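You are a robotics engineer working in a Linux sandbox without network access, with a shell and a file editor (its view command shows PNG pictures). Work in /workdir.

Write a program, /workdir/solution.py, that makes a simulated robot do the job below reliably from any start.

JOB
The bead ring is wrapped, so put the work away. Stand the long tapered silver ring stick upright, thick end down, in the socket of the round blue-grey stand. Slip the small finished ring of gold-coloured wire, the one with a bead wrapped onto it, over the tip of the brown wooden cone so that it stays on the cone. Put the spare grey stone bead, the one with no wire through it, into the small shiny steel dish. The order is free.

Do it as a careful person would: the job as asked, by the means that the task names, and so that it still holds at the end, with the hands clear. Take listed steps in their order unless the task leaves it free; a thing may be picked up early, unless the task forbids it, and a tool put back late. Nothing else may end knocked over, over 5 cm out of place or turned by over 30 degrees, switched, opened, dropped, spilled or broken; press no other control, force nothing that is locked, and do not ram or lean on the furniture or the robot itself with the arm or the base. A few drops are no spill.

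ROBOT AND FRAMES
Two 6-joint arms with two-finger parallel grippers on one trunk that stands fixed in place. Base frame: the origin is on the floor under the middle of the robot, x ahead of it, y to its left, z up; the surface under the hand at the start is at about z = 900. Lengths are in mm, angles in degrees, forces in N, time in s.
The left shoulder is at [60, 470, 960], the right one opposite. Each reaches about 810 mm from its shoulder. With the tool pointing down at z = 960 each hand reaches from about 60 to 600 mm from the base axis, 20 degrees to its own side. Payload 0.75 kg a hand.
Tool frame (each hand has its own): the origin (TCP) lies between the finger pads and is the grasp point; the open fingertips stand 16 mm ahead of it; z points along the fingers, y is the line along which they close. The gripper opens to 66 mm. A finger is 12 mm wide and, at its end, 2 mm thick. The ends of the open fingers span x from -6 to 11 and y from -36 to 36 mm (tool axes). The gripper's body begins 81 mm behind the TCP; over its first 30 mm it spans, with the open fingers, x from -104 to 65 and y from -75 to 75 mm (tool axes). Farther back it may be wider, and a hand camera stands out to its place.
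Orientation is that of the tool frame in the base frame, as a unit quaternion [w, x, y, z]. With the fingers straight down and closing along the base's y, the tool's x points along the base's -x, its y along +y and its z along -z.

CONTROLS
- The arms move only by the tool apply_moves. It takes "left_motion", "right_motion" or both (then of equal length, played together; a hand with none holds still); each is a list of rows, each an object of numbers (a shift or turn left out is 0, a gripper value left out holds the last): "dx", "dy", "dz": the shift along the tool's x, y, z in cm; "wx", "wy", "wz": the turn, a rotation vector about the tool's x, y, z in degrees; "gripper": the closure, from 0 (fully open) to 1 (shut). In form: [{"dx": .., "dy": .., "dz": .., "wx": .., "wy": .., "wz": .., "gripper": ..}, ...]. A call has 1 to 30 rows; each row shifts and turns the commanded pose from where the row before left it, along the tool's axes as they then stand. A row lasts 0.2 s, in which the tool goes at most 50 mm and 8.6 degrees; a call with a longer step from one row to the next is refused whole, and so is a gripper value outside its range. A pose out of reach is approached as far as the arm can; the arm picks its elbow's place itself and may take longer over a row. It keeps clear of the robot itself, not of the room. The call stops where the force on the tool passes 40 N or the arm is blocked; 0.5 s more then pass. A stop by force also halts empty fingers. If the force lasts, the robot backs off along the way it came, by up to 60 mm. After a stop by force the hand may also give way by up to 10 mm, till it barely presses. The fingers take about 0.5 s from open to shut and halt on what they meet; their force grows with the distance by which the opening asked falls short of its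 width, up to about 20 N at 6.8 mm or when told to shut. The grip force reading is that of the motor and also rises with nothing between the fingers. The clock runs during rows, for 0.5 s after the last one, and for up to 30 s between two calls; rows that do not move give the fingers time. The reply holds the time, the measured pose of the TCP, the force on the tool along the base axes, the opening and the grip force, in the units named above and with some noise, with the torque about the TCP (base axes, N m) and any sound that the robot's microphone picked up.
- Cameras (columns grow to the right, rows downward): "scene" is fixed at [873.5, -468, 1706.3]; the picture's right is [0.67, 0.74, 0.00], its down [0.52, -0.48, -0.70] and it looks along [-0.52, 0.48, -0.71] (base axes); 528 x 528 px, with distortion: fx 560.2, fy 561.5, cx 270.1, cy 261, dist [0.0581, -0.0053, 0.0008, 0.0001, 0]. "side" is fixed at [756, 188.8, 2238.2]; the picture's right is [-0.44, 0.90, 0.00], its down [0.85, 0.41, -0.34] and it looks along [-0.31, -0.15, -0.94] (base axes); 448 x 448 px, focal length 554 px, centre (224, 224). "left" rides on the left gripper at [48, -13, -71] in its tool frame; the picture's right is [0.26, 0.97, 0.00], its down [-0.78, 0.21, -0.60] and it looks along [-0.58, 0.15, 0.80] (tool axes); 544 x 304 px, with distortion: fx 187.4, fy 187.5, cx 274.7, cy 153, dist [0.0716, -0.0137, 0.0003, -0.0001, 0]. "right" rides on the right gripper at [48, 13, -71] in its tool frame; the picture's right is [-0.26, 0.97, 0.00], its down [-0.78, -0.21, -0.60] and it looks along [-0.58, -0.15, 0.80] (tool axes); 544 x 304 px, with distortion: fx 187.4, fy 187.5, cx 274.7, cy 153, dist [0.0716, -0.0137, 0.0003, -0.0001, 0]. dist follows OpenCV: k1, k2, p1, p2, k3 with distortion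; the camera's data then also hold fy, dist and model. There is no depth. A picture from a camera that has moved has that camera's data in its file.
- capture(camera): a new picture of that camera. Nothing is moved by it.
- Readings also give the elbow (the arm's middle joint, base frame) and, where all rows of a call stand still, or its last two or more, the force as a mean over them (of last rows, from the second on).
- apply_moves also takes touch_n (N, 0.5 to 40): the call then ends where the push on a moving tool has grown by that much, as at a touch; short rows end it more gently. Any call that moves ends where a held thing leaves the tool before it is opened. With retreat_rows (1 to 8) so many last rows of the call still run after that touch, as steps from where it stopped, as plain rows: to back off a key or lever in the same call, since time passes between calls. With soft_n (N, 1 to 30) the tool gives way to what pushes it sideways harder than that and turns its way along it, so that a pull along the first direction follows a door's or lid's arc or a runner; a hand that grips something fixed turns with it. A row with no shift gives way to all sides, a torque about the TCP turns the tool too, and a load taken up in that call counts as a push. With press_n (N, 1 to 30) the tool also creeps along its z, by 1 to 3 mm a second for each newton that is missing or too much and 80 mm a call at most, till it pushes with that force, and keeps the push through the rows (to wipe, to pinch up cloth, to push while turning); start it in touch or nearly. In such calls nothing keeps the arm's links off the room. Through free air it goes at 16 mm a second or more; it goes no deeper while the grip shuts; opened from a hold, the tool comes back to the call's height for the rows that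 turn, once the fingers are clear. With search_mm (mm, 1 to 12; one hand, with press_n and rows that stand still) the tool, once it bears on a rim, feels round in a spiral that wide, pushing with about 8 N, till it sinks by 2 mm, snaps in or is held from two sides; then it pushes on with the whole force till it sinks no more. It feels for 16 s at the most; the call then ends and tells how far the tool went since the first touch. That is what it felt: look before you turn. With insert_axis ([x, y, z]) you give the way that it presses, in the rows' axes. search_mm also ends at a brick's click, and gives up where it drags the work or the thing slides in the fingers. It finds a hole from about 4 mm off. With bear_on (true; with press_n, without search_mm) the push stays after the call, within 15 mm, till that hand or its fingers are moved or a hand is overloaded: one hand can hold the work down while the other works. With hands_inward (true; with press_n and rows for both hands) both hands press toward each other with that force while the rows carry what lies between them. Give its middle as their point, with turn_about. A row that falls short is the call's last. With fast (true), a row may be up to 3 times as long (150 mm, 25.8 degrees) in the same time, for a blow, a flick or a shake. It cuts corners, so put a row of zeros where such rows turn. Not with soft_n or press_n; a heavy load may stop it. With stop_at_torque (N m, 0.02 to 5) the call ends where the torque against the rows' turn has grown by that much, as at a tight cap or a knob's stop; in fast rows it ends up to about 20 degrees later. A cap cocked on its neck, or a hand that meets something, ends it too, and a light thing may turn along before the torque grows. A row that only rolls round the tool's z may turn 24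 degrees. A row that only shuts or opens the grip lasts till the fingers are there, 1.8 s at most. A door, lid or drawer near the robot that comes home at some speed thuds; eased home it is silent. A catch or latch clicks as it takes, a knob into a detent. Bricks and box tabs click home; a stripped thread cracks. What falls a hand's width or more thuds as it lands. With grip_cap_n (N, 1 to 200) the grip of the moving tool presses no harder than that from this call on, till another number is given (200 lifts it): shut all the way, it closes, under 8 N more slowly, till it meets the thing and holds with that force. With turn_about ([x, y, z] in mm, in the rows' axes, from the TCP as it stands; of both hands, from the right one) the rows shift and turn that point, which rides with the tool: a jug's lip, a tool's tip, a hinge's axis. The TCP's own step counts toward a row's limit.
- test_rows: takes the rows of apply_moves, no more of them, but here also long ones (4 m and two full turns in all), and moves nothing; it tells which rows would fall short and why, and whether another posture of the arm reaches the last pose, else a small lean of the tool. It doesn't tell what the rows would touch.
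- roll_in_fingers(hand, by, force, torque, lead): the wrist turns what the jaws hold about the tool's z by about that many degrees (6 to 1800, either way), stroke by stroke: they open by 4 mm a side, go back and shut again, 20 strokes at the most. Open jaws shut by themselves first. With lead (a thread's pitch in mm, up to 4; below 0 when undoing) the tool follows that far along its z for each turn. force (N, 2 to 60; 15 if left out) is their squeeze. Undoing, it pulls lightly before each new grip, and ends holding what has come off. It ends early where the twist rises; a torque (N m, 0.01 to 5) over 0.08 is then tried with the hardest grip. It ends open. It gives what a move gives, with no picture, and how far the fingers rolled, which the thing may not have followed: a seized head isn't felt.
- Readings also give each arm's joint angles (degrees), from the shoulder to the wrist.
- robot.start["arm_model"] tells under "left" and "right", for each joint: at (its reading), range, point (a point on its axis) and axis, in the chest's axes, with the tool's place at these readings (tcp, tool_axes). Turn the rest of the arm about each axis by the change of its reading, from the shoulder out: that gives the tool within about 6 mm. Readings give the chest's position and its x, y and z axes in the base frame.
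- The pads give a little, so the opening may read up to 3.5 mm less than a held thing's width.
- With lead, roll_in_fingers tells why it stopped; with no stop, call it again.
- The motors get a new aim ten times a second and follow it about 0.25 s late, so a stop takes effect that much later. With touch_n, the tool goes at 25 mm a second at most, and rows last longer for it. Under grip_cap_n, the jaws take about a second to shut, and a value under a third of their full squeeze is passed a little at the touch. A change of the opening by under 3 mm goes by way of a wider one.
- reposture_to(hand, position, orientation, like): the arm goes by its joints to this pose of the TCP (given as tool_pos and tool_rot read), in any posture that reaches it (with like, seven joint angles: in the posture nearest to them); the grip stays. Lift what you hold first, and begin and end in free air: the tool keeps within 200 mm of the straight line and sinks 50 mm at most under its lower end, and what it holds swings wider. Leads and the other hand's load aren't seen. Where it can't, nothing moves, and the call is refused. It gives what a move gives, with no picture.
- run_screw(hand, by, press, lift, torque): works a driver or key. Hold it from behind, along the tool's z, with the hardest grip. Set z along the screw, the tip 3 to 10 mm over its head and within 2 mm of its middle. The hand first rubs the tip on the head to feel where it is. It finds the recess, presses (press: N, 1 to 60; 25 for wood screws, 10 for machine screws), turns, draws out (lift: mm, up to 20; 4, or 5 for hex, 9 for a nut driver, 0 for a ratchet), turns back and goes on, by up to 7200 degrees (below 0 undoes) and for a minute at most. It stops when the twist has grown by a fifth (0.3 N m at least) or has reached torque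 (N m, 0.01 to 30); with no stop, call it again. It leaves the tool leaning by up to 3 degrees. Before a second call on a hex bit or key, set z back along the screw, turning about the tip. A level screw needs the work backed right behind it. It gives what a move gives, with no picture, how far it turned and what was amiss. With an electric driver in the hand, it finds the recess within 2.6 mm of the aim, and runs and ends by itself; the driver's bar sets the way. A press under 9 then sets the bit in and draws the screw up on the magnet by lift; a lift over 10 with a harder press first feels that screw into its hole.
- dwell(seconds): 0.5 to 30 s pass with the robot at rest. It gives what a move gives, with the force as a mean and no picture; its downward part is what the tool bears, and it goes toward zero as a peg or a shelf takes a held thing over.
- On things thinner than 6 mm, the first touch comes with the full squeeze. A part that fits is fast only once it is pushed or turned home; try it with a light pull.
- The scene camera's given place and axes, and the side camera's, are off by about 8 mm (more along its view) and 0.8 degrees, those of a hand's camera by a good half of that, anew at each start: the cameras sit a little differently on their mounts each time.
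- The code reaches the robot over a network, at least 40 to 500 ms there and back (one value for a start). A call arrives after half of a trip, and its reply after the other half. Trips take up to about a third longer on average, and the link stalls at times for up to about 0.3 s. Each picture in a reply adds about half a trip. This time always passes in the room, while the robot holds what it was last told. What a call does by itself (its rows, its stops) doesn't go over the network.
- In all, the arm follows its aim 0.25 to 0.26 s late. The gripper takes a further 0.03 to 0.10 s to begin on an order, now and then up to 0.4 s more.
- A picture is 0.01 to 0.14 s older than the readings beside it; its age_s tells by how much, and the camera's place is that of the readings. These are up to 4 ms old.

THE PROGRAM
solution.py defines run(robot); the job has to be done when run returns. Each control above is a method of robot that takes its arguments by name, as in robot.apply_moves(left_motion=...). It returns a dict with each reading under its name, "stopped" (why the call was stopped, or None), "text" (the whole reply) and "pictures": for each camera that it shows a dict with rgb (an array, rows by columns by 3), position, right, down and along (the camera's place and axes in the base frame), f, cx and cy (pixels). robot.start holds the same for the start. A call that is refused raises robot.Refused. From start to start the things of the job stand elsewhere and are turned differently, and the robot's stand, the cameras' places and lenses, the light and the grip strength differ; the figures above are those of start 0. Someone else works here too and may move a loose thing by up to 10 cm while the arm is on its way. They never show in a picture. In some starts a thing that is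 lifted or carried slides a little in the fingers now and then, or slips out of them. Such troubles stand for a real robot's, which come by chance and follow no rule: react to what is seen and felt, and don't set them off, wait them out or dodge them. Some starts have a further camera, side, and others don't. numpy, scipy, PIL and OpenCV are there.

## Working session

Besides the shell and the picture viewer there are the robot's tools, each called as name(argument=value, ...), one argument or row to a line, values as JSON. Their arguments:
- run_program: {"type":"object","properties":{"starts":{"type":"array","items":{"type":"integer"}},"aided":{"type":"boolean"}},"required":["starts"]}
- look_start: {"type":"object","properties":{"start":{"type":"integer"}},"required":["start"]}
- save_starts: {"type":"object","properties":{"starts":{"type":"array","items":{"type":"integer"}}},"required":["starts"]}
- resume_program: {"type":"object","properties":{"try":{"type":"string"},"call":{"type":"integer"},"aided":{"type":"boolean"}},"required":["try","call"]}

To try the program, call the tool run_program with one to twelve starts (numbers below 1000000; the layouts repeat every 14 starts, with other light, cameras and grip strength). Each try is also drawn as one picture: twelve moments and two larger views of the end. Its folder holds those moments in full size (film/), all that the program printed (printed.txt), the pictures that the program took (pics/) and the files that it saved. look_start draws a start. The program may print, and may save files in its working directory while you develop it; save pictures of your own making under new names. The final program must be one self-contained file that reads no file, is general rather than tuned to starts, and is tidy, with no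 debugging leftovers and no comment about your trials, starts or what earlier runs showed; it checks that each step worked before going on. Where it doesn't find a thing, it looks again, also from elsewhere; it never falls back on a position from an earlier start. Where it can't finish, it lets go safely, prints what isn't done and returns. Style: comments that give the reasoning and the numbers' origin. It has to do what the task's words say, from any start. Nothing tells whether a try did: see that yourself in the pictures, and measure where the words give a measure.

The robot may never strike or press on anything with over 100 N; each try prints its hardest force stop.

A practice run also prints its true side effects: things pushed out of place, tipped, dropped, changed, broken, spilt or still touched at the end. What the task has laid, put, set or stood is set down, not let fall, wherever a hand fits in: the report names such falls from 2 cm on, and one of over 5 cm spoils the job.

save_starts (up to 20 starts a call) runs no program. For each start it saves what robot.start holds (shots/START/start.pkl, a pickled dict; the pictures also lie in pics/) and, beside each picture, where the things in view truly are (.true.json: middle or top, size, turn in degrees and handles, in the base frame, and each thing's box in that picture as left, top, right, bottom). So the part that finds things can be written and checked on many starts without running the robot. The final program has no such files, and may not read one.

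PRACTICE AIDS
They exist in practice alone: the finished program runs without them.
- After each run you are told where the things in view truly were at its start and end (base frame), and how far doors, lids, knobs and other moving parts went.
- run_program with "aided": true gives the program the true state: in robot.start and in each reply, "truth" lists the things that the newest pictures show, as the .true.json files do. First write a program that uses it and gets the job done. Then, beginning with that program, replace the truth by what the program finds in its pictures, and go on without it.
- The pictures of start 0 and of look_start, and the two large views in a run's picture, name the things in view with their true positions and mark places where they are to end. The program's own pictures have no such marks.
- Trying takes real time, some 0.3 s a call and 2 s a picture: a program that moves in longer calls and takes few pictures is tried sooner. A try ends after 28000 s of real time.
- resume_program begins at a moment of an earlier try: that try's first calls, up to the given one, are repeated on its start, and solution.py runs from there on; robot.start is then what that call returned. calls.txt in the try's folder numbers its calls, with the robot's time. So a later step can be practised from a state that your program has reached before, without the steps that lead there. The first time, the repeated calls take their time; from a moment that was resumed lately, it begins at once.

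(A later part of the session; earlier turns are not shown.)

run_program(
  starts=[1000,2001,3002,4003,5004,6005,7006,8007,9008,10009,11010,12011],
  aided=true,
)

```text
start 1000: the program ran to its end; ended at 309 s after 115 calls; force stops 0; side effects: none; picture: runs/028_start1000/film.png
truly, at the start (base frame, mm): stone bead middle [382.0, -163.0, 903.0], turned 133.0 degrees; weighing dish middle [473.0, -393.0, 915.0], turned -168.0 degrees; wrapped bead ring middle [386.0, 133.0, 904.0], turned -111.0 degrees; ring cone middle [481.0, -12.0, 939.0], turned -1.0 degrees; ring stick middle [645.0, -161.0, 910.0], turned -90.0 degrees; ring stick stand socket top [360.0, -20.0, 912.0], turned -90.0 degrees; ring stick stand middle [360.0, -20.0, 930.0], turned -90.0 degrees
truly, at the end (base frame, mm): stone bead middle [473.0, -394.0, 907.0], turned -171.0 degrees; weighing dish middle [473.0, -393.0, 915.0], turned -168.0 degrees; wrapped bead ring middle [481.0, -11.0, 944.0], turned 119.0 degrees; ring cone middle [483.0, -14.0, 939.0], turned -1.0 degrees; ring stick middle [360.0, -20.0, 1057.0], turned -41.0 degrees; ring stick stand socket top [360.0, -20.0, 912.0], turned -90.0 degrees; rawhide mallet middle [563.0, 591.0, 919.0], turned 86.0 degrees; steel bench block middle [630.0, 400.0, 909.0], turned -82.0 degrees
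truly, parts that move: rings drawer slides from 0 (shut) to 340 (open) mm: 0 at the start, 0 to 0 on the way, 0 at the end; chain-nose pliers handle turns from 34 (shut) to 0 (open) degrees: 34 at the start, 34 to 34 on the way, 34 at the end; wire nippers handle turns from 20 (shut) to 0 (open) degrees: 20 at the start, 20 to 20 on the way, 20 at the end

start 2001: the program ran to its end; ended at 344 s after 118 calls; force stops 0; side effects: none; picture: runs/028_start2001/film.png
truly, at the start (base frame, mm): stone bead middle [285.0, -99.0, 903.0], turned -45.0 degrees; weighing dish middle [329.0, -239.0, 915.0], turned 71.0 degrees; wrapped bead ring middle [282.0, 14.0, 904.0], turned -162.0 degrees; ring cone middle [416.0, 153.0, 939.0], turned -112.0 degrees; ring stick middle [645.0, -111.0, 910.0], turned -90.0 degrees; ring stick stand socket top [360.0, 30.0, 912.0], turned -90.0 degrees; ring stick stand middle [360.0, 30.0, 930.0], turned -90.0 degrees
truly, at the end (base frame, mm): stone bead middle [331.0, -237.0, 907.0], turned 41.0 degrees; weighing dish middle [329.0, -239.0, 915.0], turned 71.0 degrees; wrapped bead ring middle [414.0, 155.0, 942.0], turned 137.0 degrees; ring cone middle [416.0, 153.0, 939.0], turned -112.0 degrees; ring stick middle [360.0, 30.0, 1057.0], turned -41.0 degrees; ring stick stand socket top [360.0, 30.0, 912.0], turned -90.0 degrees; wire tail middle [390.0, 143.0, 938.0], turned 136.0 degrees; steel bench block middle [630.0, 450.0, 909.0], turned -82.0 degrees
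truly, parts that move: measuring drawer slides from 0 (shut) to 340 (open) mm: 0 at the start, 0 to 0 on the way, 0 at the end; wire nippers handle turns from 20 (shut) to 0 (open) degrees: 20 at the start, 20 to 20 on the way, 20 at the end

start 3002: the program ran to its end; ended at 390 s after 144 calls; force stops 0; side effects: none; picture: runs/028_start3002/film.png
truly, at the start (base frame, mm): stone bead middle [382.0, -163.0, 903.0], turned 133.0 degrees; weighing dish middle [473.0, -393.0, 915.0], turned -168.0 degrees; wrapped bead ring middle [386.0, 133.0, 904.0], turned -111.0 degrees; ring cone middle [481.0, -12.0, 939.0], turned -1.0 degrees; ring stick middle [645.0, -161.0, 910.0], turned -90.0 degrees; ring stick stand socket top [360.0, -20.0, 912.0], turned -90.0 degrees; ring stick stand middle [360.0, -20.0, 930.0], turned -90.0 degrees
truly, at the end (base frame, mm): stone bead middle [472.0, -394.0, 907.0], turned -173.0 degrees; weighing dish middle [473.0, -393.0, 915.0], turned -168.0 degrees; wrapped bead ring middle [478.0, -10.0, 943.0], turned 137.0 degrees; ring cone middle [481.0, -12.0, 939.0], turned -1.0 degrees; ring stick middle [360.0, -20.0, 1057.0], turned -41.0 degrees; ring stick stand socket top [360.0, -20.0, 912.0], turned -90.0 degrees; steel bench block middle [630.0, 400.0, 909.0], turned -82.0 degrees
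truly, parts that move: rings drawer slides from 0 (shut) to 340 (open) mm: 0 at the start, 0 to 0 on the way, 0 at the end; chain-nose pliers handle turns from 34 (shut) to 0 (open) degrees: 34 at the start, 34 to 34 on the way, 34 at the end; wire nippers handle turns from 20 (shut) to 0 (open) degrees: 20 at the start, 20 to 20 on the way, 20 at the end; measuring drawer slides from 0 (shut) to 340 (open) mm: 0 at the start, 0 to 0 on the way, 0 at the end; finishing drawer slides from 0 (shut) to 340 (open) mm: 0 at the start, 0 to 0 on the way, 0 at the end

start 4003: the program ran to its end; ended at 326 s after 121 calls; force stops 0; side effects: none; picture: runs/028_start4003/film.png
truly, at the start (base frame, mm): stone bead middle [285.0, -99.0, 903.0], turned -45.0 degrees; weighing dish middle [329.0, -239.0, 915.0], turned 71.0 degrees; wrapped bead ring middle [282.0, 14.0, 904.0], turned -162.0 degrees; ring cone middle [416.0, 153.0, 939.0], turned -112.0 degrees; ring stick middle [645.0, -111.0, 910.0], turned -90.0 degrees; ring stick stand socket top [360.0, 30.0, 912.0], turned -90.0 degrees; ring stick stand middle [360.0, 30.0, 930.0], turned -90.0 degrees
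truly, at the end (base frame, mm): stone bead middle [332.0, -239.0, 907.0], turned 46.0 degrees; weighing dish middle [329.0, -239.0, 915.0], turned 71.0 degrees; wrapped bead ring middle [444.0, 225.0, 942.0], turned 146.0 degrees; ring cone middle [447.0, 224.0, 939.0], turned -112.0 degrees; ring stick middle [360.0, 30.0, 1057.0], turned -40.0 degrees; ring stick stand socket top [360.0, 30.0, 912.0], turned -90.0 degrees; wire tail middle [423.0, 210.0, 937.0], turned 145.0 degrees; steel bench block middle [630.0, 450.0, 909.0], turned -82.0 degrees
truly, parts that move: measuring drawer slides from 0 (shut) to 340 (open) mm: 0 at the start, 0 to 0 on the way, 0 at the end; wire nippers handle turns from 20 (shut) to 0 (open) degrees: 20 at the start, 20 to 20 on the way, 20 at the end

start 5004: the program ran to its end; ended at 340 s after 120 calls; force stops 0; side effects: none; picture: runs/028_start5004/film.png
truly, at the start (base frame, mm): stone bead middle [382.0, -163.0, 903.0], turned 133.0 degrees; weighing dish middle [473.0, -393.0, 915.0], turned -168.0 degrees; wrapped bead ring middle [386.0, 133.0, 904.0], turned -111.0 degrees; ring cone middle [481.0, -12.0, 939.0], turned -1.0 degrees; ring stick middle [645.0, -161.0, 910.0], turned -90.0 degrees; ring stick stand socket top [360.0, -20.0, 912.0], turned -90.0 degrees; rawhide mallet middle [563.0, 591.0, 919.0], turned 86.0 degrees; steel bench block middle [630.0, 400.0, 909.0], turned -82.0 degrees; ring stick stand middle [360.0, -20.0, 930.0], turned -90.0 degrees; green ring box lid middle [720.0, 540.0, 932.0], turned to -0.0 degrees (shut 0.0, open 95.0); ring box middle [720.0, 540.0, 912.0], turned -90.0 degrees
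truly, at the end (base frame, mm): stone bead middle [471.0, -394.0, 907.0], turned -170.0 degrees; weighing dish middle [473.0, -393.0, 915.0], turned -168.0 degrees; wrapped bead ring middle [524.0, 32.0, 943.0], turned 130.0 degrees; ring cone middle [526.0, 29.0, 939.0], turned 0.0 degrees; ring stick middle [360.0, -20.0, 1057.0], turned -42.0 degrees; ring stick stand socket top [360.0, -20.0, 912.0], turned -90.0 degrees; rawhide mallet middle [563.0, 591.0, 919.0], turned 86.0 degrees; steel bench block middle [630.0, 400.0, 909.0], turned -82.0 degrees
truly, parts that move: green ring box lid turns from 0 (shut) to 95 (open) degrees: -0 at the start, -0 to -0 on the way, -0 at the end; wire nippers handle turns from 20 (shut) to 0 (open) degrees: 20 at the start, 20 to 20 on the way, 20 at the end; chain-nose pliers handle turns from 34 (shut) to 0 (open) degrees: 34 at the start, 34 to 34 on the way, 34 at the end

start 6005: the program ran to its end; ended at 315 s after 119 calls; force stops 0; side effects: none; picture: runs/028_start6005/film.png
truly, at the start (base frame, mm): stone bead middle [285.0, -99.0, 903.0], turned -45.0 degrees; weighing dish middle [329.0, -239.0, 915.0], turned 71.0 degrees; wrapped bead ring middle [282.0, 14.0, 904.0], turned -162.0 degrees; ring cone middle [416.0, 153.0, 939.0], turned -112.0 degrees; ring stick middle [645.0, -111.0, 910.0], turned -90.0 degrees; ring stick stand socket top [360.0, 30.0, 912.0], turned -90.0 degrees; ring stick stand middle [360.0, 30.0, 930.0], turned -90.0 degrees
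truly, at the end (base frame, mm): stone bead middle [328.0, -240.0, 907.0], turned 40.0 degrees; weighing dish middle [329.0, -239.0, 915.0], turned 71.0 degrees; wrapped bead ring middle [414.0, 156.0, 943.0], turned 133.0 degrees; ring cone middle [416.0, 153.0, 939.0], turned -112.0 degrees; ring stick middle [360.0, 31.0, 1057.0], turned -38.0 degrees; ring stick stand socket top [360.0, 30.0, 912.0], turned -90.0 degrees; wire tail middle [389.0, 145.0, 939.0], turned 131.0 degrees
truly, parts that move: measuring drawer slides from 0 (shut) to 340 (open) mm: 0 at the start, 0 to 0 on the way, 0 at the end; wire nippers handle turns from 20 (shut) to 0 (open) degrees: 20 at the start, 20 to 20 on the way, 20 at the end

start 7006: the program ran to its end; ended at 301 s after 111 calls; force stops 0; side effects: none; picture: runs/028_start7006/film.png
truly, at the start (base frame, mm): stone bead middle [382.0, -163.0, 903.0], turned 133.0 degrees; weighing dish middle [473.0, -393.0, 915.0], turned -168.0 degrees; wrapped bead ring middle [386.0, 133.0, 904.0], turned -111.0 degrees; ring cone middle [481.0, -12.0, 939.0], turned -1.0 degrees; ring stick middle [645.0, -161.0, 910.0], turned -90.0 degrees; ring stick stand socket top [360.0, -20.0, 912.0], turned -90.0 degrees; ring stick stand middle [360.0, -20.0, 930.0], turned -90.0 degrees
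truly, at the end (base frame, mm): stone bead middle [473.0, -391.0, 907.0], turned -173.0 degrees; weighing dish middle [473.0, -393.0, 915.0], turned -168.0 degrees; wrapped bead ring middle [478.0, -10.0, 944.0], turned 132.0 degrees; ring cone middle [480.0, -12.0, 939.0], turned -1.0 degrees; ring stick middle [360.0, -20.0, 1057.0], turned -41.0 degrees; ring stick stand socket top [360.0, -20.0, 912.0], turned -90.0 degrees; rawhide mallet middle [563.0, 591.0, 919.0], turned 86.0 degrees; steel bench block middle [630.0, 400.0, 909.0], turned -82.0 degrees
truly, parts that move: rings drawer slides from 0 (shut) to 340 (open) mm: 0 at the start, 0 to 0 on the way, 0 at the end; chain-nose pliers handle turns from 34 (shut) to 0 (open) degrees: 34 at the start, 34 to 34 on the way, 34 at the end; wire nippers handle turns from 20 (shut) to 0 (open) degrees: 20 at the start, 20 to 20 on the way, 20 at the end

start 8007: the program ran to its end; ended at 313 s after 119 calls; force stops 0; side effects: none; picture: runs/028_start8007/film.png
truly, at the start (base frame, mm): stone bead middle [285.0, -99.0, 903.0], turned -45.0 degrees; weighing dish middle [329.0, -239.0, 915.0], turned 71.0 degrees; wrapped bead ring middle [282.0, 14.0, 904.0], turned -162.0 degrees; ring cone middle [416.0, 153.0, 939.0], turned -112.0 degrees; ring stick middle [645.0, -111.0, 910.0], turned -90.0 degrees; ring stick stand socket top [360.0, 30.0, 912.0], turned -90.0 degrees; ring stick stand middle [360.0, 30.0, 930.0], turned -90.0 degrees; wire tail middle [281.0, -13.0, 903.0], turned -161.0 degrees
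truly, at the end (base frame, mm): stone bead middle [329.0, -241.0, 907.0], turned 41.0 degrees; weighing dish middle [329.0, -239.0, 915.0], turned 71.0 degrees; wrapped bead ring middle [413.0, 155.0, 942.0], turned 140.0 degrees; ring cone middle [416.0, 153.0, 939.0], turned -112.0 degrees; ring stick middle [360.0, 30.0, 1057.0], turned -39.0 degrees; ring stick stand socket top [360.0, 30.0, 912.0], turned -90.0 degrees; wire tail middle [390.0, 142.0, 938.0], turned 139.0 degrees; steel bench block middle [630.0, 450.0, 909.0], turned -82.0 degrees; rawhide mallet middle [563.0, 641.0, 919.0], turned 86.0 degrees
truly, parts that move: measuring drawer slides from 0 (shut) to 340 (open) mm: 0 at the start, 0 to 0 on the way, 0 at the end; wire nippers handle turns from 20 (shut) to 0 (open) degrees: 20 at the start, 20 to 20 on the way, 20 at the end

start 9008: the program ran to its end; ended at 305 s after 118 calls; force stops 0; side effects: none; picture: runs/028_start9008/film.png
truly, at the start (base frame, mm): stone bead middle [382.0, -163.0, 903.0], turned 133.0 degrees; weighing dish middle [473.0, -393.0, 915.0], turned -168.0 degrees; wrapped bead ring middle [386.0, 133.0, 904.0], turned -111.0 degrees; ring cone middle [481.0, -12.0, 939.0], turned -1.0 degrees; ring stick middle [645.0, -161.0, 910.0], turned -90.0 degrees; ring stick stand socket top [360.0, -20.0, 912.0], turned -90.0 degrees; ring stick stand middle [360.0, -20.0, 930.0], turned -90.0 degrees; rawhide mallet middle [563.0, 591.0, 919.0], turned 86.0 degrees; steel bench block middle [630.0, 400.0, 909.0], turned -82.0 degrees; green ring box lid middle [720.0, 540.0, 932.0], turned to -0.0 degrees (shut 0.0, open 95.0); ring box middle [720.0, 540.0, 912.0], turned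 -90.0 degrees
truly, at the end (base frame, mm): stone bead middle [471.0, -396.0, 907.0], turned -172.0 degrees; weighing dish middle [473.0, -393.0, 915.0], turned -168.0 degrees; wrapped bead ring middle [479.0, -9.0, 944.0], turned 125.0 degrees; ring cone middle [481.0, -12.0, 939.0], turned -1.0 degrees; ring stick middle [360.0, -20.0, 1057.0], turned -42.0 degrees; ring stick stand socket top [360.0, -20.0, 912.0], turned -90.0 degrees; rawhide mallet middle [563.0, 591.0, 919.0], turned 86.0 degrees; steel bench block middle [630.0, 400.0, 909.0], turned -82.0 degrees
truly, parts that move: green ring box lid turns from 0 (shut) to 95 (open) degrees: -0 at the start, -0 to -0 on the way, -0 at the end; chain-nose pliers handle turns from 34 (shut) to 0 (open) degrees: 34 at the start, 34 to 34 on the way, 34 at the end; wire nippers handle turns from 20 (shut) to 0 (open) degrees: 20 at the start, 20 to 20 on the way, 20 at the end

start 10009: the program ran to its end; ended at 320 s after 117 calls; force stops 0; side effects: none; picture: runs/028_start10009/film.png
truly, at the start (base frame, mm): stone bead middle [285.0, -99.0, 903.0], turned -45.0 degrees; weighing dish middle [329.0, -239.0, 915.0], turned 71.0 degrees; wrapped bead ring middle [282.0, 14.0, 904.0], turned -162.0 degrees; ring cone middle [416.0, 153.0, 939.0], turned -112.0 degrees; ring stick middle [645.0, -111.0, 910.0], turned -90.0 degrees; ring stick stand socket top [360.0, 30.0, 912.0], turned -90.0 degrees; ring stick stand middle [360.0, 30.0, 930.0], turned -90.0 degrees
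truly, at the end (base frame, mm): stone bead middle [332.0, -240.0, 907.0], turned 42.0 degrees; weighing dish middle [329.0, -239.0, 915.0], turned 71.0 degrees; wrapped bead ring middle [362.0, 151.0, 942.0], turned 136.0 degrees; ring cone middle [364.0, 149.0, 939.0], turned -104.0 degrees; ring stick middle [360.0, 30.0, 1057.0], turned -38.0 degrees; ring stick stand socket top [360.0, 30.0, 912.0], turned -90.0 degrees; steel bench block middle [630.0, 450.0, 909.0], turned -82.0 degrees; measuring drawer middle [456.0, -645.0, 767.0], slid to 0.0 (shut 0.0, open 340.0)
truly, parts that move: measuring drawer slides from 0 (shut) to 340 (open) mm: 0 at the start, 0 to 0 on the way, 0 at the end; wire nippers handle turns from 20 (shut) to 0 (open) degrees: 20 at the start, 20 to 20 on the way, 20 at the end

start 11010: the program ran to its end; ended at 337 s after 117 calls; force stops 0; side effects: none; picture: runs/028_start11010/film.png
truly, at the start (base frame, mm): stone bead middle [382.0, -163.0, 903.0], turned 133.0 degrees; weighing dish middle [473.0, -393.0, 915.0], turned -168.0 degrees; wrapped bead ring middle [386.0, 133.0, 904.0], turned -111.0 degrees; ring cone middle [481.0, -12.0, 939.0], turned -1.0 degrees; ring stick middle [645.0, -161.0, 910.0], turned -90.0 degrees; ring stick stand socket top [360.0, -20.0, 912.0], turned -90.0 degrees; ring stick stand middle [360.0, -20.0, 930.0], turned -90.0 degrees; wire tail middle [407.0, 116.0, 903.0], turned -110.0 degrees
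truly, at the end (base frame, mm): stone bead middle [475.0, -391.0, 907.0], turned -172.0 degrees; weighing dish middle [473.0, -393.0, 915.0], turned -168.0 degrees; wrapped bead ring middle [530.0, -54.0, 943.0], turned 116.0 degrees; ring cone middle [531.0, -57.0, 939.0], turned -4.0 degrees; ring stick middle [361.0, -20.0, 1057.0], turned -41.0 degrees; ring stick stand socket top [360.0, -20.0, 912.0], turned -90.0 degrees
truly, parts that move: rings drawer slides from 0 (shut) to 340 (open) mm: 0 at the start, 0 to 0 on the way, 0 at the end; chain-nose pliers handle turns from 34 (shut) to 0 (open) degrees: 34 at the start, 34 to 34 on the way, 34 at the end; wire nippers handle turns from 20 (shut) to 0 (open) degrees: 20 at the start, 20 to 20 on the way, 20 at the end

start 12011: the program ran to its end; ended at 316 s after 113 calls; force stops 0; side effects: none; picture: runs/028_start12011/film.png
truly, at the start (base frame, mm): stone bead middle [285.0, -99.0, 903.0], turned -45.0 degrees; weighing dish middle [329.0, -239.0, 915.0], turned 71.0 degrees; wrapped bead ring middle [282.0, 14.0, 904.0], turned -162.0 degrees; ring cone middle [416.0, 153.0, 939.0], turned -112.0 degrees; ring stick middle [645.0, -111.0, 910.0], turned -90.0 degrees; ring stick stand socket top [360.0, 30.0, 912.0], turned -90.0 degrees; ring stick stand middle [360.0, 30.0, 930.0], turned -90.0 degrees; wire tail middle [281.0, -13.0, 903.0], turned -161.0 degrees
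truly, at the end (base frame, mm): stone bead middle [329.0, -239.0, 907.0], turned 45.0 degrees; weighing dish middle [329.0, -239.0, 915.0], turned 71.0 degrees; wrapped bead ring middle [414.0, 155.0, 942.0], turned 137.0 degrees; ring cone middle [416.0, 153.0, 939.0], turned -112.0 degrees; ring stick middle [360.0, 30.0, 1057.0], turned -39.0 degrees; ring stick stand socket top [360.0, 30.0, 912.0], turned -90.0 degrees; wire tail middle [390.0, 143.0, 938.0], turned 136.0 degrees; steel bench block middle [630.0, 450.0, 909.0], turned -82.0 degrees; measuring drawer middle [456.0, -645.0, 767.0], slid to 0.0 (shut 0.0, open 340.0)
truly, parts that move: measuring drawer slides from 0 (shut) to 340 (open) mm: 0 at the start, 0 to 0 on the way, 0 at the end; wire nippers handle turns from 20 (shut) to 0 (open) degrees: 20 at the start, 20 to 20 on the way, 20 at the end
```

```bash
cd /workdir; ls; cat build.sh; ./build.sh final; wc solution.py; cat solution.py | head -420
```

```text
D1.pkl
R_009_start0.pkl
R_009_start1.pkl
S.pkl
__pycache__
an1.py
an2.py
an3.py
an4.py
an5.py
an6.py
build.sh
chk.py
co.py
cr.py
crop.py
dev
dv.sh
e1.py
e2.py
e3.py
e4.py
e5.py
ed.py
fit3.pkl
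lib.py
mont.py
pics
q1.py
rp.py
runs
shots
solution.py
src
src_v1
src_v2
src_v3
src_v4
src_v5
src_v6
src_v7
start0
t1.py
t10.py
t11.py
t12.py
t13.py
t14.py
t15.py
t16.py
t17.py
t18.py
t19.py
t2.py
t20.py
t21.py
t22.py
t23.py
t24.py
t25.py
t26.py
t27.py
t28.py
t29.py
t3.py
t30.py
t31.py
t4.py
t40.py
t41.py
t42.py
t43.py
t44.py
t45.py
t46.py
t47.py
t48.py
t5.py
t6.py
t66.py
t66b.py
t7.py
t8.py
t9.py
#!/bin/bash
# build.sh dev|final
cd /workdir
python3 -c "
import glob
open('solution.py','w').write('\n\n\n'.join(open(f).read().strip('\n') for f in sorted(glob.glob('src/[a-z]_*.py')))+'\n')"
[ "$1" = final ] || cat dev/wrap.py >> solution.py
python3 -m py_compile solution.py && wc -l solution.py
1493 solution.py
 1493  9731 70146 solution.py
"""Puts the bead into the dish, the ring on to the cone and the ring stick into its stand.

The arms' readings are off by more than these small things allow, so the work goes by the hands'
cameras. Each thing is known by its outline. One filter holds the things' poses together with the
errors of the arms and cameras, and every close picture corrects them all. Each step is checked by
a look or by the fingers' opening; what has moved or fallen is searched for and taken up again.

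Lengths are in mm and angles in degrees. A pose is a 4 x 4 matrix, in the base frame unless said
otherwise.
"""
import cv2
import numpy as np
from scipy.ndimage import maximum_filter1d
from scipy.spatial.transform import Rotation

TABLE = 900.0  # the height of the bench, as the task gives it
EDGE = 230.0   # x of its near edge, where the robot's mounting plate ends


# ---------------------------------------------------------------- geometry

inv = np.linalg.inv
norm = np.linalg.norm


def unit(v):
    return v / norm(v, axis=-1, keepdims=True)


def pose(place=(0, 0, 0), turn=(0, 0, 0)):
    """4 x 4 pose from a place and a rotation vector (degrees)."""
    T = np.eye(4)
    T[:3, :3] = cv2.Rodrigues(np.radians(np.array(turn, float)))[0]
    T[:3, 3] = place
    return T


def frame(v):
    """4 x 4 pose(s) from x, y, z and the turns about x, then y, then z."""
    v = np.asarray(v, float)
    T = np.zeros(v.shape[:-1] + (4, 4))
    T[..., :3, :3] = Rotation.from_euler('xyz', v[..., 3:], degrees=True).as_matrix()
    T[..., :3, 3] = v[..., :3]
    T[..., 3, 3] = 1
    return T


def numbers(T):
    """The inverse of frame()."""
    return np.r_[T[:3, 3], Rotation.from_matrix(T[:3, :3]).as_euler('xyz', degrees=True)]


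def turn_of(T):
    return Rotation.from_matrix(T[:3, :3]).as_rotvec(degrees=True)


def carry(T, X):
    """Points X (n x 3) carried by the pose(s) T."""
    return np.asarray(X, float) @ T[..., :3, :3].swapaxes(-1, -2) + T[..., None, :3, 3]


def heading(yaw):
    return np.array([np.cos(np.radians(yaw)), np.sin(np.radians(yaw)), 0])


# ---------------------------------------------------------------- pictures

class Picture:
    """A picture with its lens. Its pose is the given one until something better is known."""

    def __init__(self, data):
        axes = np.array([data['right'], data['down'], data['along']]).T
        self.pose = pose(data['position'], Rotation.from_matrix(axes).as_rotvec(degrees=True))
        self.f = np.array([data['f'], data.get('fy', data['f'])])
        self.centre = np.array([data['cx'], data['cy']]) - 0.5  # pixel 0 spans 0 to 1
        self.dist = np.array(data.get('dist', np.zeros(5)), float)
        rgb = np.asarray(data['rgb'], np.float32) + 4  # keeps ratios calm in black parts
        self.size = np.array(rgb.shape[1::-1])
        # All colours are taken relative to the wood, which cancels exposure and colour cast.
        # The wood is the median of the yellower half of what lies on the bench, as far as that
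        # isn't overexposed. Where it is, its red and green are restored from its blue.
        grid = np.mgrid[:self.size[0]:4, :self.size[1]:4].reshape(2, -1).T
        seen = rgb[grid[:, 1], grid[:, 0]][on_bench(self.on_plane(grid, TABLE))]
        seen = seen if len(seen) > 50 else rgb.reshape(-1, 3)
        yellowness, sound = seen[:, 1] - seen[:, 2], seen[:, 0] < 255
        count = max(40, np.sum(sound & (yellowness >= np.median(yellowness))))
        relative = rgb / np.median(seen[np.argsort(-yellowness * sound)[:count]], axis=0)
        share = (rgb >= 255) * np.clip((235 - rgb[..., 2:]) / 60, 0, 1)  # white highlights stay white
        self.rgb = cv2.GaussianBlur(relative + share * np.maximum(relative[..., 2:] - relative, 0), (0, 0), 0.6)

    def bend(self, x, y):
        k1, k2, p1, p2, k3 = self.dist
        r2 = np.minimum(x * x + y * y, 3.5)  # the polynomial folds back beyond the corners
        k = r2 * (k1 + r2 * (k2 + r2 * k3))
        return x * k + 2 * p1 * x * y + p2 * (r2 + 2 * x * x), y * k + p1 * (r2 + 2 * y * y) + 2 * p2 * x * y

    def pixels(self, Y):
        """Pixels of points given in the camera's own axes."""
        depth = np.maximum(Y[..., 2], 1e-3)
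        x, y = Y[..., 0] / depth, Y[..., 1] / depth
        dx, dy = self.bend(x, y)
        return np.stack([x + dx, y + dy], -1) * self.f + self.centre

    def project(self, X):
        return self.pixels(carry(inv(self.pose), np.atleast_2d(X)))

    def on_plane(self, uv, z):
        """Where the pixels' rays meet the level plane at height z; far off if they don't."""
        x0, y0 = x, y = np.moveaxis((np.asarray(uv, float) - self.centre) / self.f, -1, 0)
        for _ in range(6):
            dx, dy = self.bend(x, y)
            x, y = x0 - dx, y0 - dy
        ray = np.stack([x, y, np.ones_like(x)], -1) @ self.pose[:3, :3].T
        return self.pose[:3, 3] + ray * ((z - self.pose[2, 3]) / np.minimum(ray[..., 2:], -1e-3))

    def shows(self, uv, margin=2):
        return ((uv >= margin) & (uv <= self.size - 1 - margin)).all(-1)

    def sample(self, uv):
        at = np.clip(uv, -9, 9999).astype(np.float32).reshape(-1, uv.shape[-2], 2)
        out = cv2.remap(self.rgb, at, None, cv2.INTER_LINEAR, borderMode=cv2.BORDER_REPLICATE)
        return out.reshape(uv.shape[:-1] + (3,))


def on_bench(X):
    """The part of the bench that the arms reach (810 mm from shoulders at x = 60)."""
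    return (X[..., 0] > 190) & (X[..., 0] < 830) & (np.abs(X[..., 1]) < 640)


def tones(rgb):
    """Lightness, blueness and redness of colours relative to the wood (1, 0, 0 for wood)."""
    r, g, b = np.moveaxis(rgb, -1, 0)
    return (r + g) / 2, (b - g) / (b + g), (r - g) / (r + g)


# ---------------------------------------------------------------- what the things look like
# A shape, seen from a given eye point, is a list of curves (points, tangents, cue, half width
# in mm). Tangents run so that tangent x line of sight points out of the thing. A cue rates the
# colours inside, on and outside the curve; 1 is a clear match. Sizes are in mm, measured from
# close pictures; profiles list radius and height.

BALANCE = 110.0  # from the stick's thick end to its centre of mass, by its volume: its origin
STAND = np.array([(45, 0), (45, 10.1), (22, 15), (20.8, 17), (20.8, 58.6), (18.5, 60)])
RIM, FLOOR = 60, 12    # the heights of the mouth and the floor of its socket
CONE = np.array([(27, 0), (27, 6.1), (13.5, 8), (3.5, 76.2), (1.5, 77.6)])
STICK = np.array([(11.3, 0), (12.5, 1.2), (12.5, 69), (11.8, 73), (5.6, 290)]) - (0, BALANCE)
GROOVE = 71 - BALANCE  # the dark groove, 3 mm wide, behind the stick's handle
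LOOP, STONE = 9.9, 13.5  # the radius of the ring's loop, and from its middle to the stone's


def light(c):
    return (c[..., 0] + c[..., 1]) / 2


def yellow(c):
    """0.5 for the wood and 0 for any grey, so that highlights don't show."""
    return c[..., 0] - c[..., 2] / 2


def is_wood(c):
    lightness, blue, red = tones(c)
    return (lightness > 0.42) & (blue < 0.15) & (red < 0.08)


def dark_edge(inner, on, outer):
    """In green, even the brown cone is darker than the wood."""
    return (outer[..., 1] - inner[..., 1]) / 0.2


def shade_edge(inner, on, outer):
    """A fifth darker than its surroundings, whatever they are."""
    return (1 - light(inner) / light(outer)) / 0.2


def grey_edge(inner, on, outer):
    """Bare wood counts against it; a black finger that hides it counts as nothing."""
    return (0.9 * yellow(outer) - yellow(inner)) / 0.08


def rim_edge(inner, on, outer):
    """As grey_edge, but as keen in the shadow beside the dish as in the light."""
    return grey_edge(inner, on, outer) * 0.45 / np.maximum(yellow(outer), 0.2)


def any_edge(inner, on, outer):
    return norm(outer - inner, axis=-1) / 0.15


def wire_line(inner, on, outer):
    """The gold wire may be lighter or darker than the wood."""
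    return norm(on - (inner + outer) / 2, axis=-1) / 0.1


def dark_line(inner, on, outer):
    return (np.minimum(light(inner), light(outer)) - light(on)) / 0.1


def bright_line(inner, on, outer):
    return (light(on) - np.maximum(light(inner), light(outer))) / 0.1


def facing(X, tangent, outward, eye):
    side = np.sign((np.cross(tangent, X - eye) * outward).sum(-1, keepdims=True))
    return X, tangent * np.where(side == 0, 1, side)


def circle(radius, z, count, eye):
    a = np.linspace(0, 2 * np.pi, count, endpoint=False)
    out = np.c_[np.cos(a), np.sin(a), 0 * a]
    return facing(out * radius + [0, 0, z], np.cross([0, 0, 1], out), out, eye)


def flank(profile, i, angle, step, eye):
    """The straight line at that angle on the i-th section of a turned solid."""
    out = np.array([np.cos(angle), np.sin(angle), 0])
    a, b = (out * r + [0, 0, z] for r, z in profile[i:i + 2])
    count = max(1, int((b - a)[2] / step))
    share = (np.arange(count)[:, None] + 0.5) / count
    return facing(a + share * (b - a), np.tile(unit(b - a), (count, 1)), out, eye)


def joined(curves):
    return [np.concatenate(part) for part in zip(*curves)]


def silhouette(profile, eye, step=3.5):
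    """The outline of a solid turned about z, with points about step mm apart."""
    curves = [circle(r, z, max(12, int(6.3 * r / step)), eye) for r, z in profile]
    slopes = np.diff(profile[:, 0]) / np.diff(profile[:, 1])
    at_eye = profile[:-1, 0] + slopes * (eye[2] - profile[:-1, 1])  # each section's radius there
    for i, c in enumerate(at_eye / max(norm(eye[:2]), 1e-6)):
        if abs(c) < 1:
            curves += [flank(profile, i, np.arctan2(eye[1], eye[0]) + s * np.arccos(c), step, eye)
                       for s in (1, -1)]
    X, tangent = joined(curves)
    # A point is on the outline if the ray that passes just outside it misses every section.
    d = X + 0.02 * step * unit(np.cross(tangent, X - eye)) - eye
    hit = np.zeros(len(X), bool)
    for i, (slope, r) in enumerate(zip(slopes, at_eye)):
        a = d[:, 0] ** 2 + d[:, 1] ** 2 - (slope * d[:, 2]) ** 2
        b = d[:, :2] @ eye[:2] - r * slope * d[:, 2]
        near, far = np.sort((profile[i:i + 2, 1:] - eye[2]) / (d[:, 2] + 1e-9), axis=0)
        for t in (near, far, np.clip(-b / (a + 1e-12), near, far)):
            hit |= (t > 0) & (a * t * t + 2 * b * t + eye[:2] @ eye[:2] < r * r)
    return X[~hit], tangent[~hit]


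def stone(radii, eye):
    """The outline of a bead, which is a superellipsoid of power 2.7. It is small enough to take
    the rays as parallel: each point is the farthest one in a direction square to them."""
    sight, dual = unit(-eye), 2.7 / 1.7
    side = unit(np.cross(sight, (0.3, 0.5, 0.8)))
    a = np.linspace(0, 2 * np.pi, 40, endpoint=False)[:, None]
    out = np.cos(a) * side + np.sin(a) * np.cross(sight, side)
    share = np.abs(out * radii) / norm(out * radii, dual, axis=1, keepdims=True)
    return np.sign(out) * radii * share ** (dual - 1), np.cross(sight, out)


def stand_shape(eye):
    return [(*silhouette(STAND, eye), dark_edge, 0)]


def socket_shape(eye):
    return [(*circle(13.5, RIM, 32, eye), shade_edge, 0)]


def cone_shape(eye):
    return [(*silhouette(CONE, eye), dark_edge, 0)]


def dish_shape(eye):
    """The outer wall mirrors the wood and the inside the room, so only the rim stands out."""
    return [(*circle(42, 29, 72, eye), rim_edge, 0)]


def bead_shape(eye, cue=grey_edge):
    return [(*stone((7.5, 5.5, 3), eye), cue, 0)]


def shifted(shape, x):
    return lambda eye: [(X + (x, 0, 0), *rest) for X, *rest in shape(eye - (x, 0, 0))]


def ring_shape(eye):
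    """The origin is in the middle of the loop; the stone stands on edge, towards x."""
    X, tangent = circle(LOOP, 0, 40, eye)
    free = X[:, 0] < 7
    eye = eye - (STONE, 0, 0)
    B, along = stone((3, 7.5, 5.5), eye)
    outer = np.cross(along, unit(B - eye))[:, 0] > -0.3
    return [(X[free], tangent[free], wire_line, 0.7), (B[outer] + (STONE, 0, 0), along[outer], grey_edge, 0)]


def near_arc(radius, z, eye):
    """The third of a circle round a solid that faces the eye."""
    X, tangent = circle(radius, z, 36, eye)
    front = unit(X[:, :2]) @ unit(eye[:2]) > 0.5
    return facing(X[front], tangent[front], np.array([0, 0, -1]), eye)


def along_x(curves):
    """Turns a solid's z axis into the x axis, along which the stick runs."""
    return [(np.roll(X, 1, 1), np.roll(tangent, 1, 1), *rest) for X, tangent, *rest in curves]


def lying_stick_shape(eye):
    """The stick's sides mirror the wood, so what shows is the grey band between the two lines
    where it mirrors the horizon, half way from the eye's direction. The band's square end and
    the groove tell the thick end."""
    eye = np.roll(eye, -1)
    angle, across = np.arctan2(eye[1], eye[0]), np.cross(unit(eye * [1, 1, 0]), [0, 0, 1])
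    band = joined(facing(*flank(STICK, i, (angle + horizon) / 2, step, eye), across * side, eye)
                  for i, step in ((1, 5), (3, 9)) for horizon, side in ((0, 1), (np.pi, -1)))
    end = [part[np.abs(near_arc(1, 0, eye)[0] @ across) < 0.6] for part in near_arc(12.5, -BALANCE, eye)]
    return along_x([(*band, grey_edge, 1.5), (*end, grey_edge, 1.5), (*near_arc(11.5, GROOVE, eye), dark_line, 1.5)])


def raised_stick_shape(eye):
    eye = np.roll(eye, -1)
    return along_x([(*silhouette(STICK, eye), any_edge, 0), (*near_arc(11.5, GROOVE, eye), dark_line, 1.5)])


def fingers_shape(gap):
    """The three edges of each fingertip that a hand's own camera sees, in the tool frame."""
    edges = np.array([((-10, 2.3, -8.4), (-2.1, 0.25, 14.6)), ((-0.4, 0.15, 16.4), (6.6, 0.2, 16.5)),
                      ((8.9, 1.8, 14.7), (12.4, 7.0, 0.7))]) + (0, gap / 2, 0)
    return [(*joined((np.linspace(a, b, 10) * (1, s, 1), np.tile(unit(b - a) * (s, 1, s), (10, 1)))
                     for s in (1, -1) for a, b in edges), dark_edge, 0)]


# ---------------------------------------------------------------- finding things in a picture

def traced(pic, T, X, tangent):
    """Pixels, outward normals and pixels per mm of a curve whose thing has the pose(s) T in the camera."""
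    Y = carry(T, X)
    uv = pic.pixels(Y)
    way = pic.pixels(carry(T, X + 0.1 * tangent)) - uv
    return uv, unit(way[..., ::-1] * [1, -1] + 1e-12), pic.f[0] / np.maximum(Y[..., 2:], 20)


def rate(pic, cue, uv, normal, step):
    """How well the colours step pixels to either side match the cue; 0 where that can't be told."""
    seen = pic.shows(uv)
    if cue in (dark_edge, wire_line):  # common inside things too, so they need bare wood around them
        seen &= is_wood(pic.sample(uv + (step + 1.5) * normal))
    return cue(*(pic.sample(uv + k * step * normal) for k in (-1, 0, 1))) * seen


def search(pic, shape, base, start, spread):
    """The pose within about spread of start (both as for frame(), and relative to base, a pose
    in the camera) that matches the picture best, and its score, from 0 to 1."""
    best, rng = np.array(start, float), np.random.default_rng(0)
    for share, count, step in ((1, 2500, 2.0), (0.35, 500, 1.5), (0.12, 400, 1.2), (0.04, 200, 1.0)):
        tries = best + rng.uniform(-1, 1, (count, 6)) * spread * share
        tries[0] = best
        score, weight, T = np.zeros(count), 0, base @ frame(tries)
        for X, tangent, cue, width in shape(inv(T[0])[:3, 3]):
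            shown = np.flatnonzero(pic.shows(pic.pixels(carry(T[0], X))))
            weight += np.sqrt(max(len(shown), len(X) / 2))  # up to half may lie outside the picture
            if len(shown):
                some = shown[::1 + len(shown) // 50]
                uv, normal, scale = traced(pic, T, X[some], tangent[some])
                match = rate(pic, cue, uv, normal, step + width * scale)
                score += np.tanh(match).mean(-1) * np.sqrt(len(shown))
        best = tries[score.argmax()]
    return best, score.max() / weight


def finds(pic, shape, T, spread):
    """The offset from the pose T, in the base frame, at which the shape fits best, and its score."""
    return search(pic, shape, inv(pic.pose) @ T, np.zeros(6), np.array(spread))


def matches(pic, shape, T, reach):
    """The shape's points whose cue is met within reach pixels, the pixels there, and the normals."""
    offsets, found = np.arange(-reach, reach + 0.01, 0.125), []
    for X, tangent, cue, width in shape(inv(T)[:3, 3]):
        if len(X):
            uv, normal, scale = traced(pic, T, X, tangent)
            match = rate(pic, cue, uv[:, None] + normal[:, None] * offsets[:, None], normal[:, None],
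                         1 + width * scale[:, None])
            best = (match * np.exp(-(offsets / reach) ** 2 / 8)).argmax(1)  # of two alike, the nearer
            if cue is any_edge:  # a streak of light inside may be the stronger edge: take the outermost
                peaks = (match > 0.5) & (match == maximum_filter1d(match, 9))
                best = (peaks * np.arange(len(offsets)))[:, :-1].argmax(1)
            met = (match[np.arange(len(uv)), best] > 0.4) & (best > 0) & (best < len(offsets) - 1)
            found.append((X[met], (uv + normal * offsets[best, None])[met], normal[met]))
    return joined(found)


SMALL = ('bead', 'ring')
CELL = 2.0  # mm per cell of the bench's map
MAP = np.moveaxis(np.mgrid[190:830:CELL, -640:640:CELL], 0, -1)


def patch(inner, outer):
    """A mean over a disc or annulus of the map (radii in mm)."""
    n = int(outer / CELL)
    r = CELL * np.hypot(*np.mgrid[-n:n + 1, -n:n + 1])
    k = ((r >= inner) & (r <= outer)).astype(np.float32)
    return k / k.sum()


def spots(pic, name):
    """Likely places (x, y, yaw) of a thing. The picture is laid on a level map at the thing's
    height, where the thing has its true size, and is filtered for a patch of that size."""
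    z = TABLE + {'stand': 10, 'cone': 6, 'dish': 29, 'stick': 14}.get(name, 4)
    uv = pic.project(np.concatenate([MAP, np.full(MAP.shape[:2] + (1,), z)], -1))
    shown = pic.shows(uv).astype(np.float32)
    colours = pic.sample(uv)
    lightness, blue, red = tones(colours)
    grey = np.clip(blue / 0.2, 0, 1) * shown
    yaw = np.zeros_like(grey)
    if name in SMALL:  # a dark speck with nothing as dark around it, and mostly bare wood
        cone = cv2.dilate(cv2.erode(np.uint8(red > 0.07), np.ones((3, 3))), np.ones((5, 5))) > 0  # counts as wood
        soft = cv2.GaussianBlur(np.where(cone, 1, lightness), (0, 0), 1)
        score = (1 - soft / cv2.erode(soft, (patch(15, 17) > 0).astype(np.uint8))) / 0.3
        score *= (soft < 0.9) & (cv2.filter2D((is_wood(colours) | cone) * shown, -1, patch(15, 20)) > 0.6)
    elif name == 'stick':
        score = np.zeros_like(grey)
```

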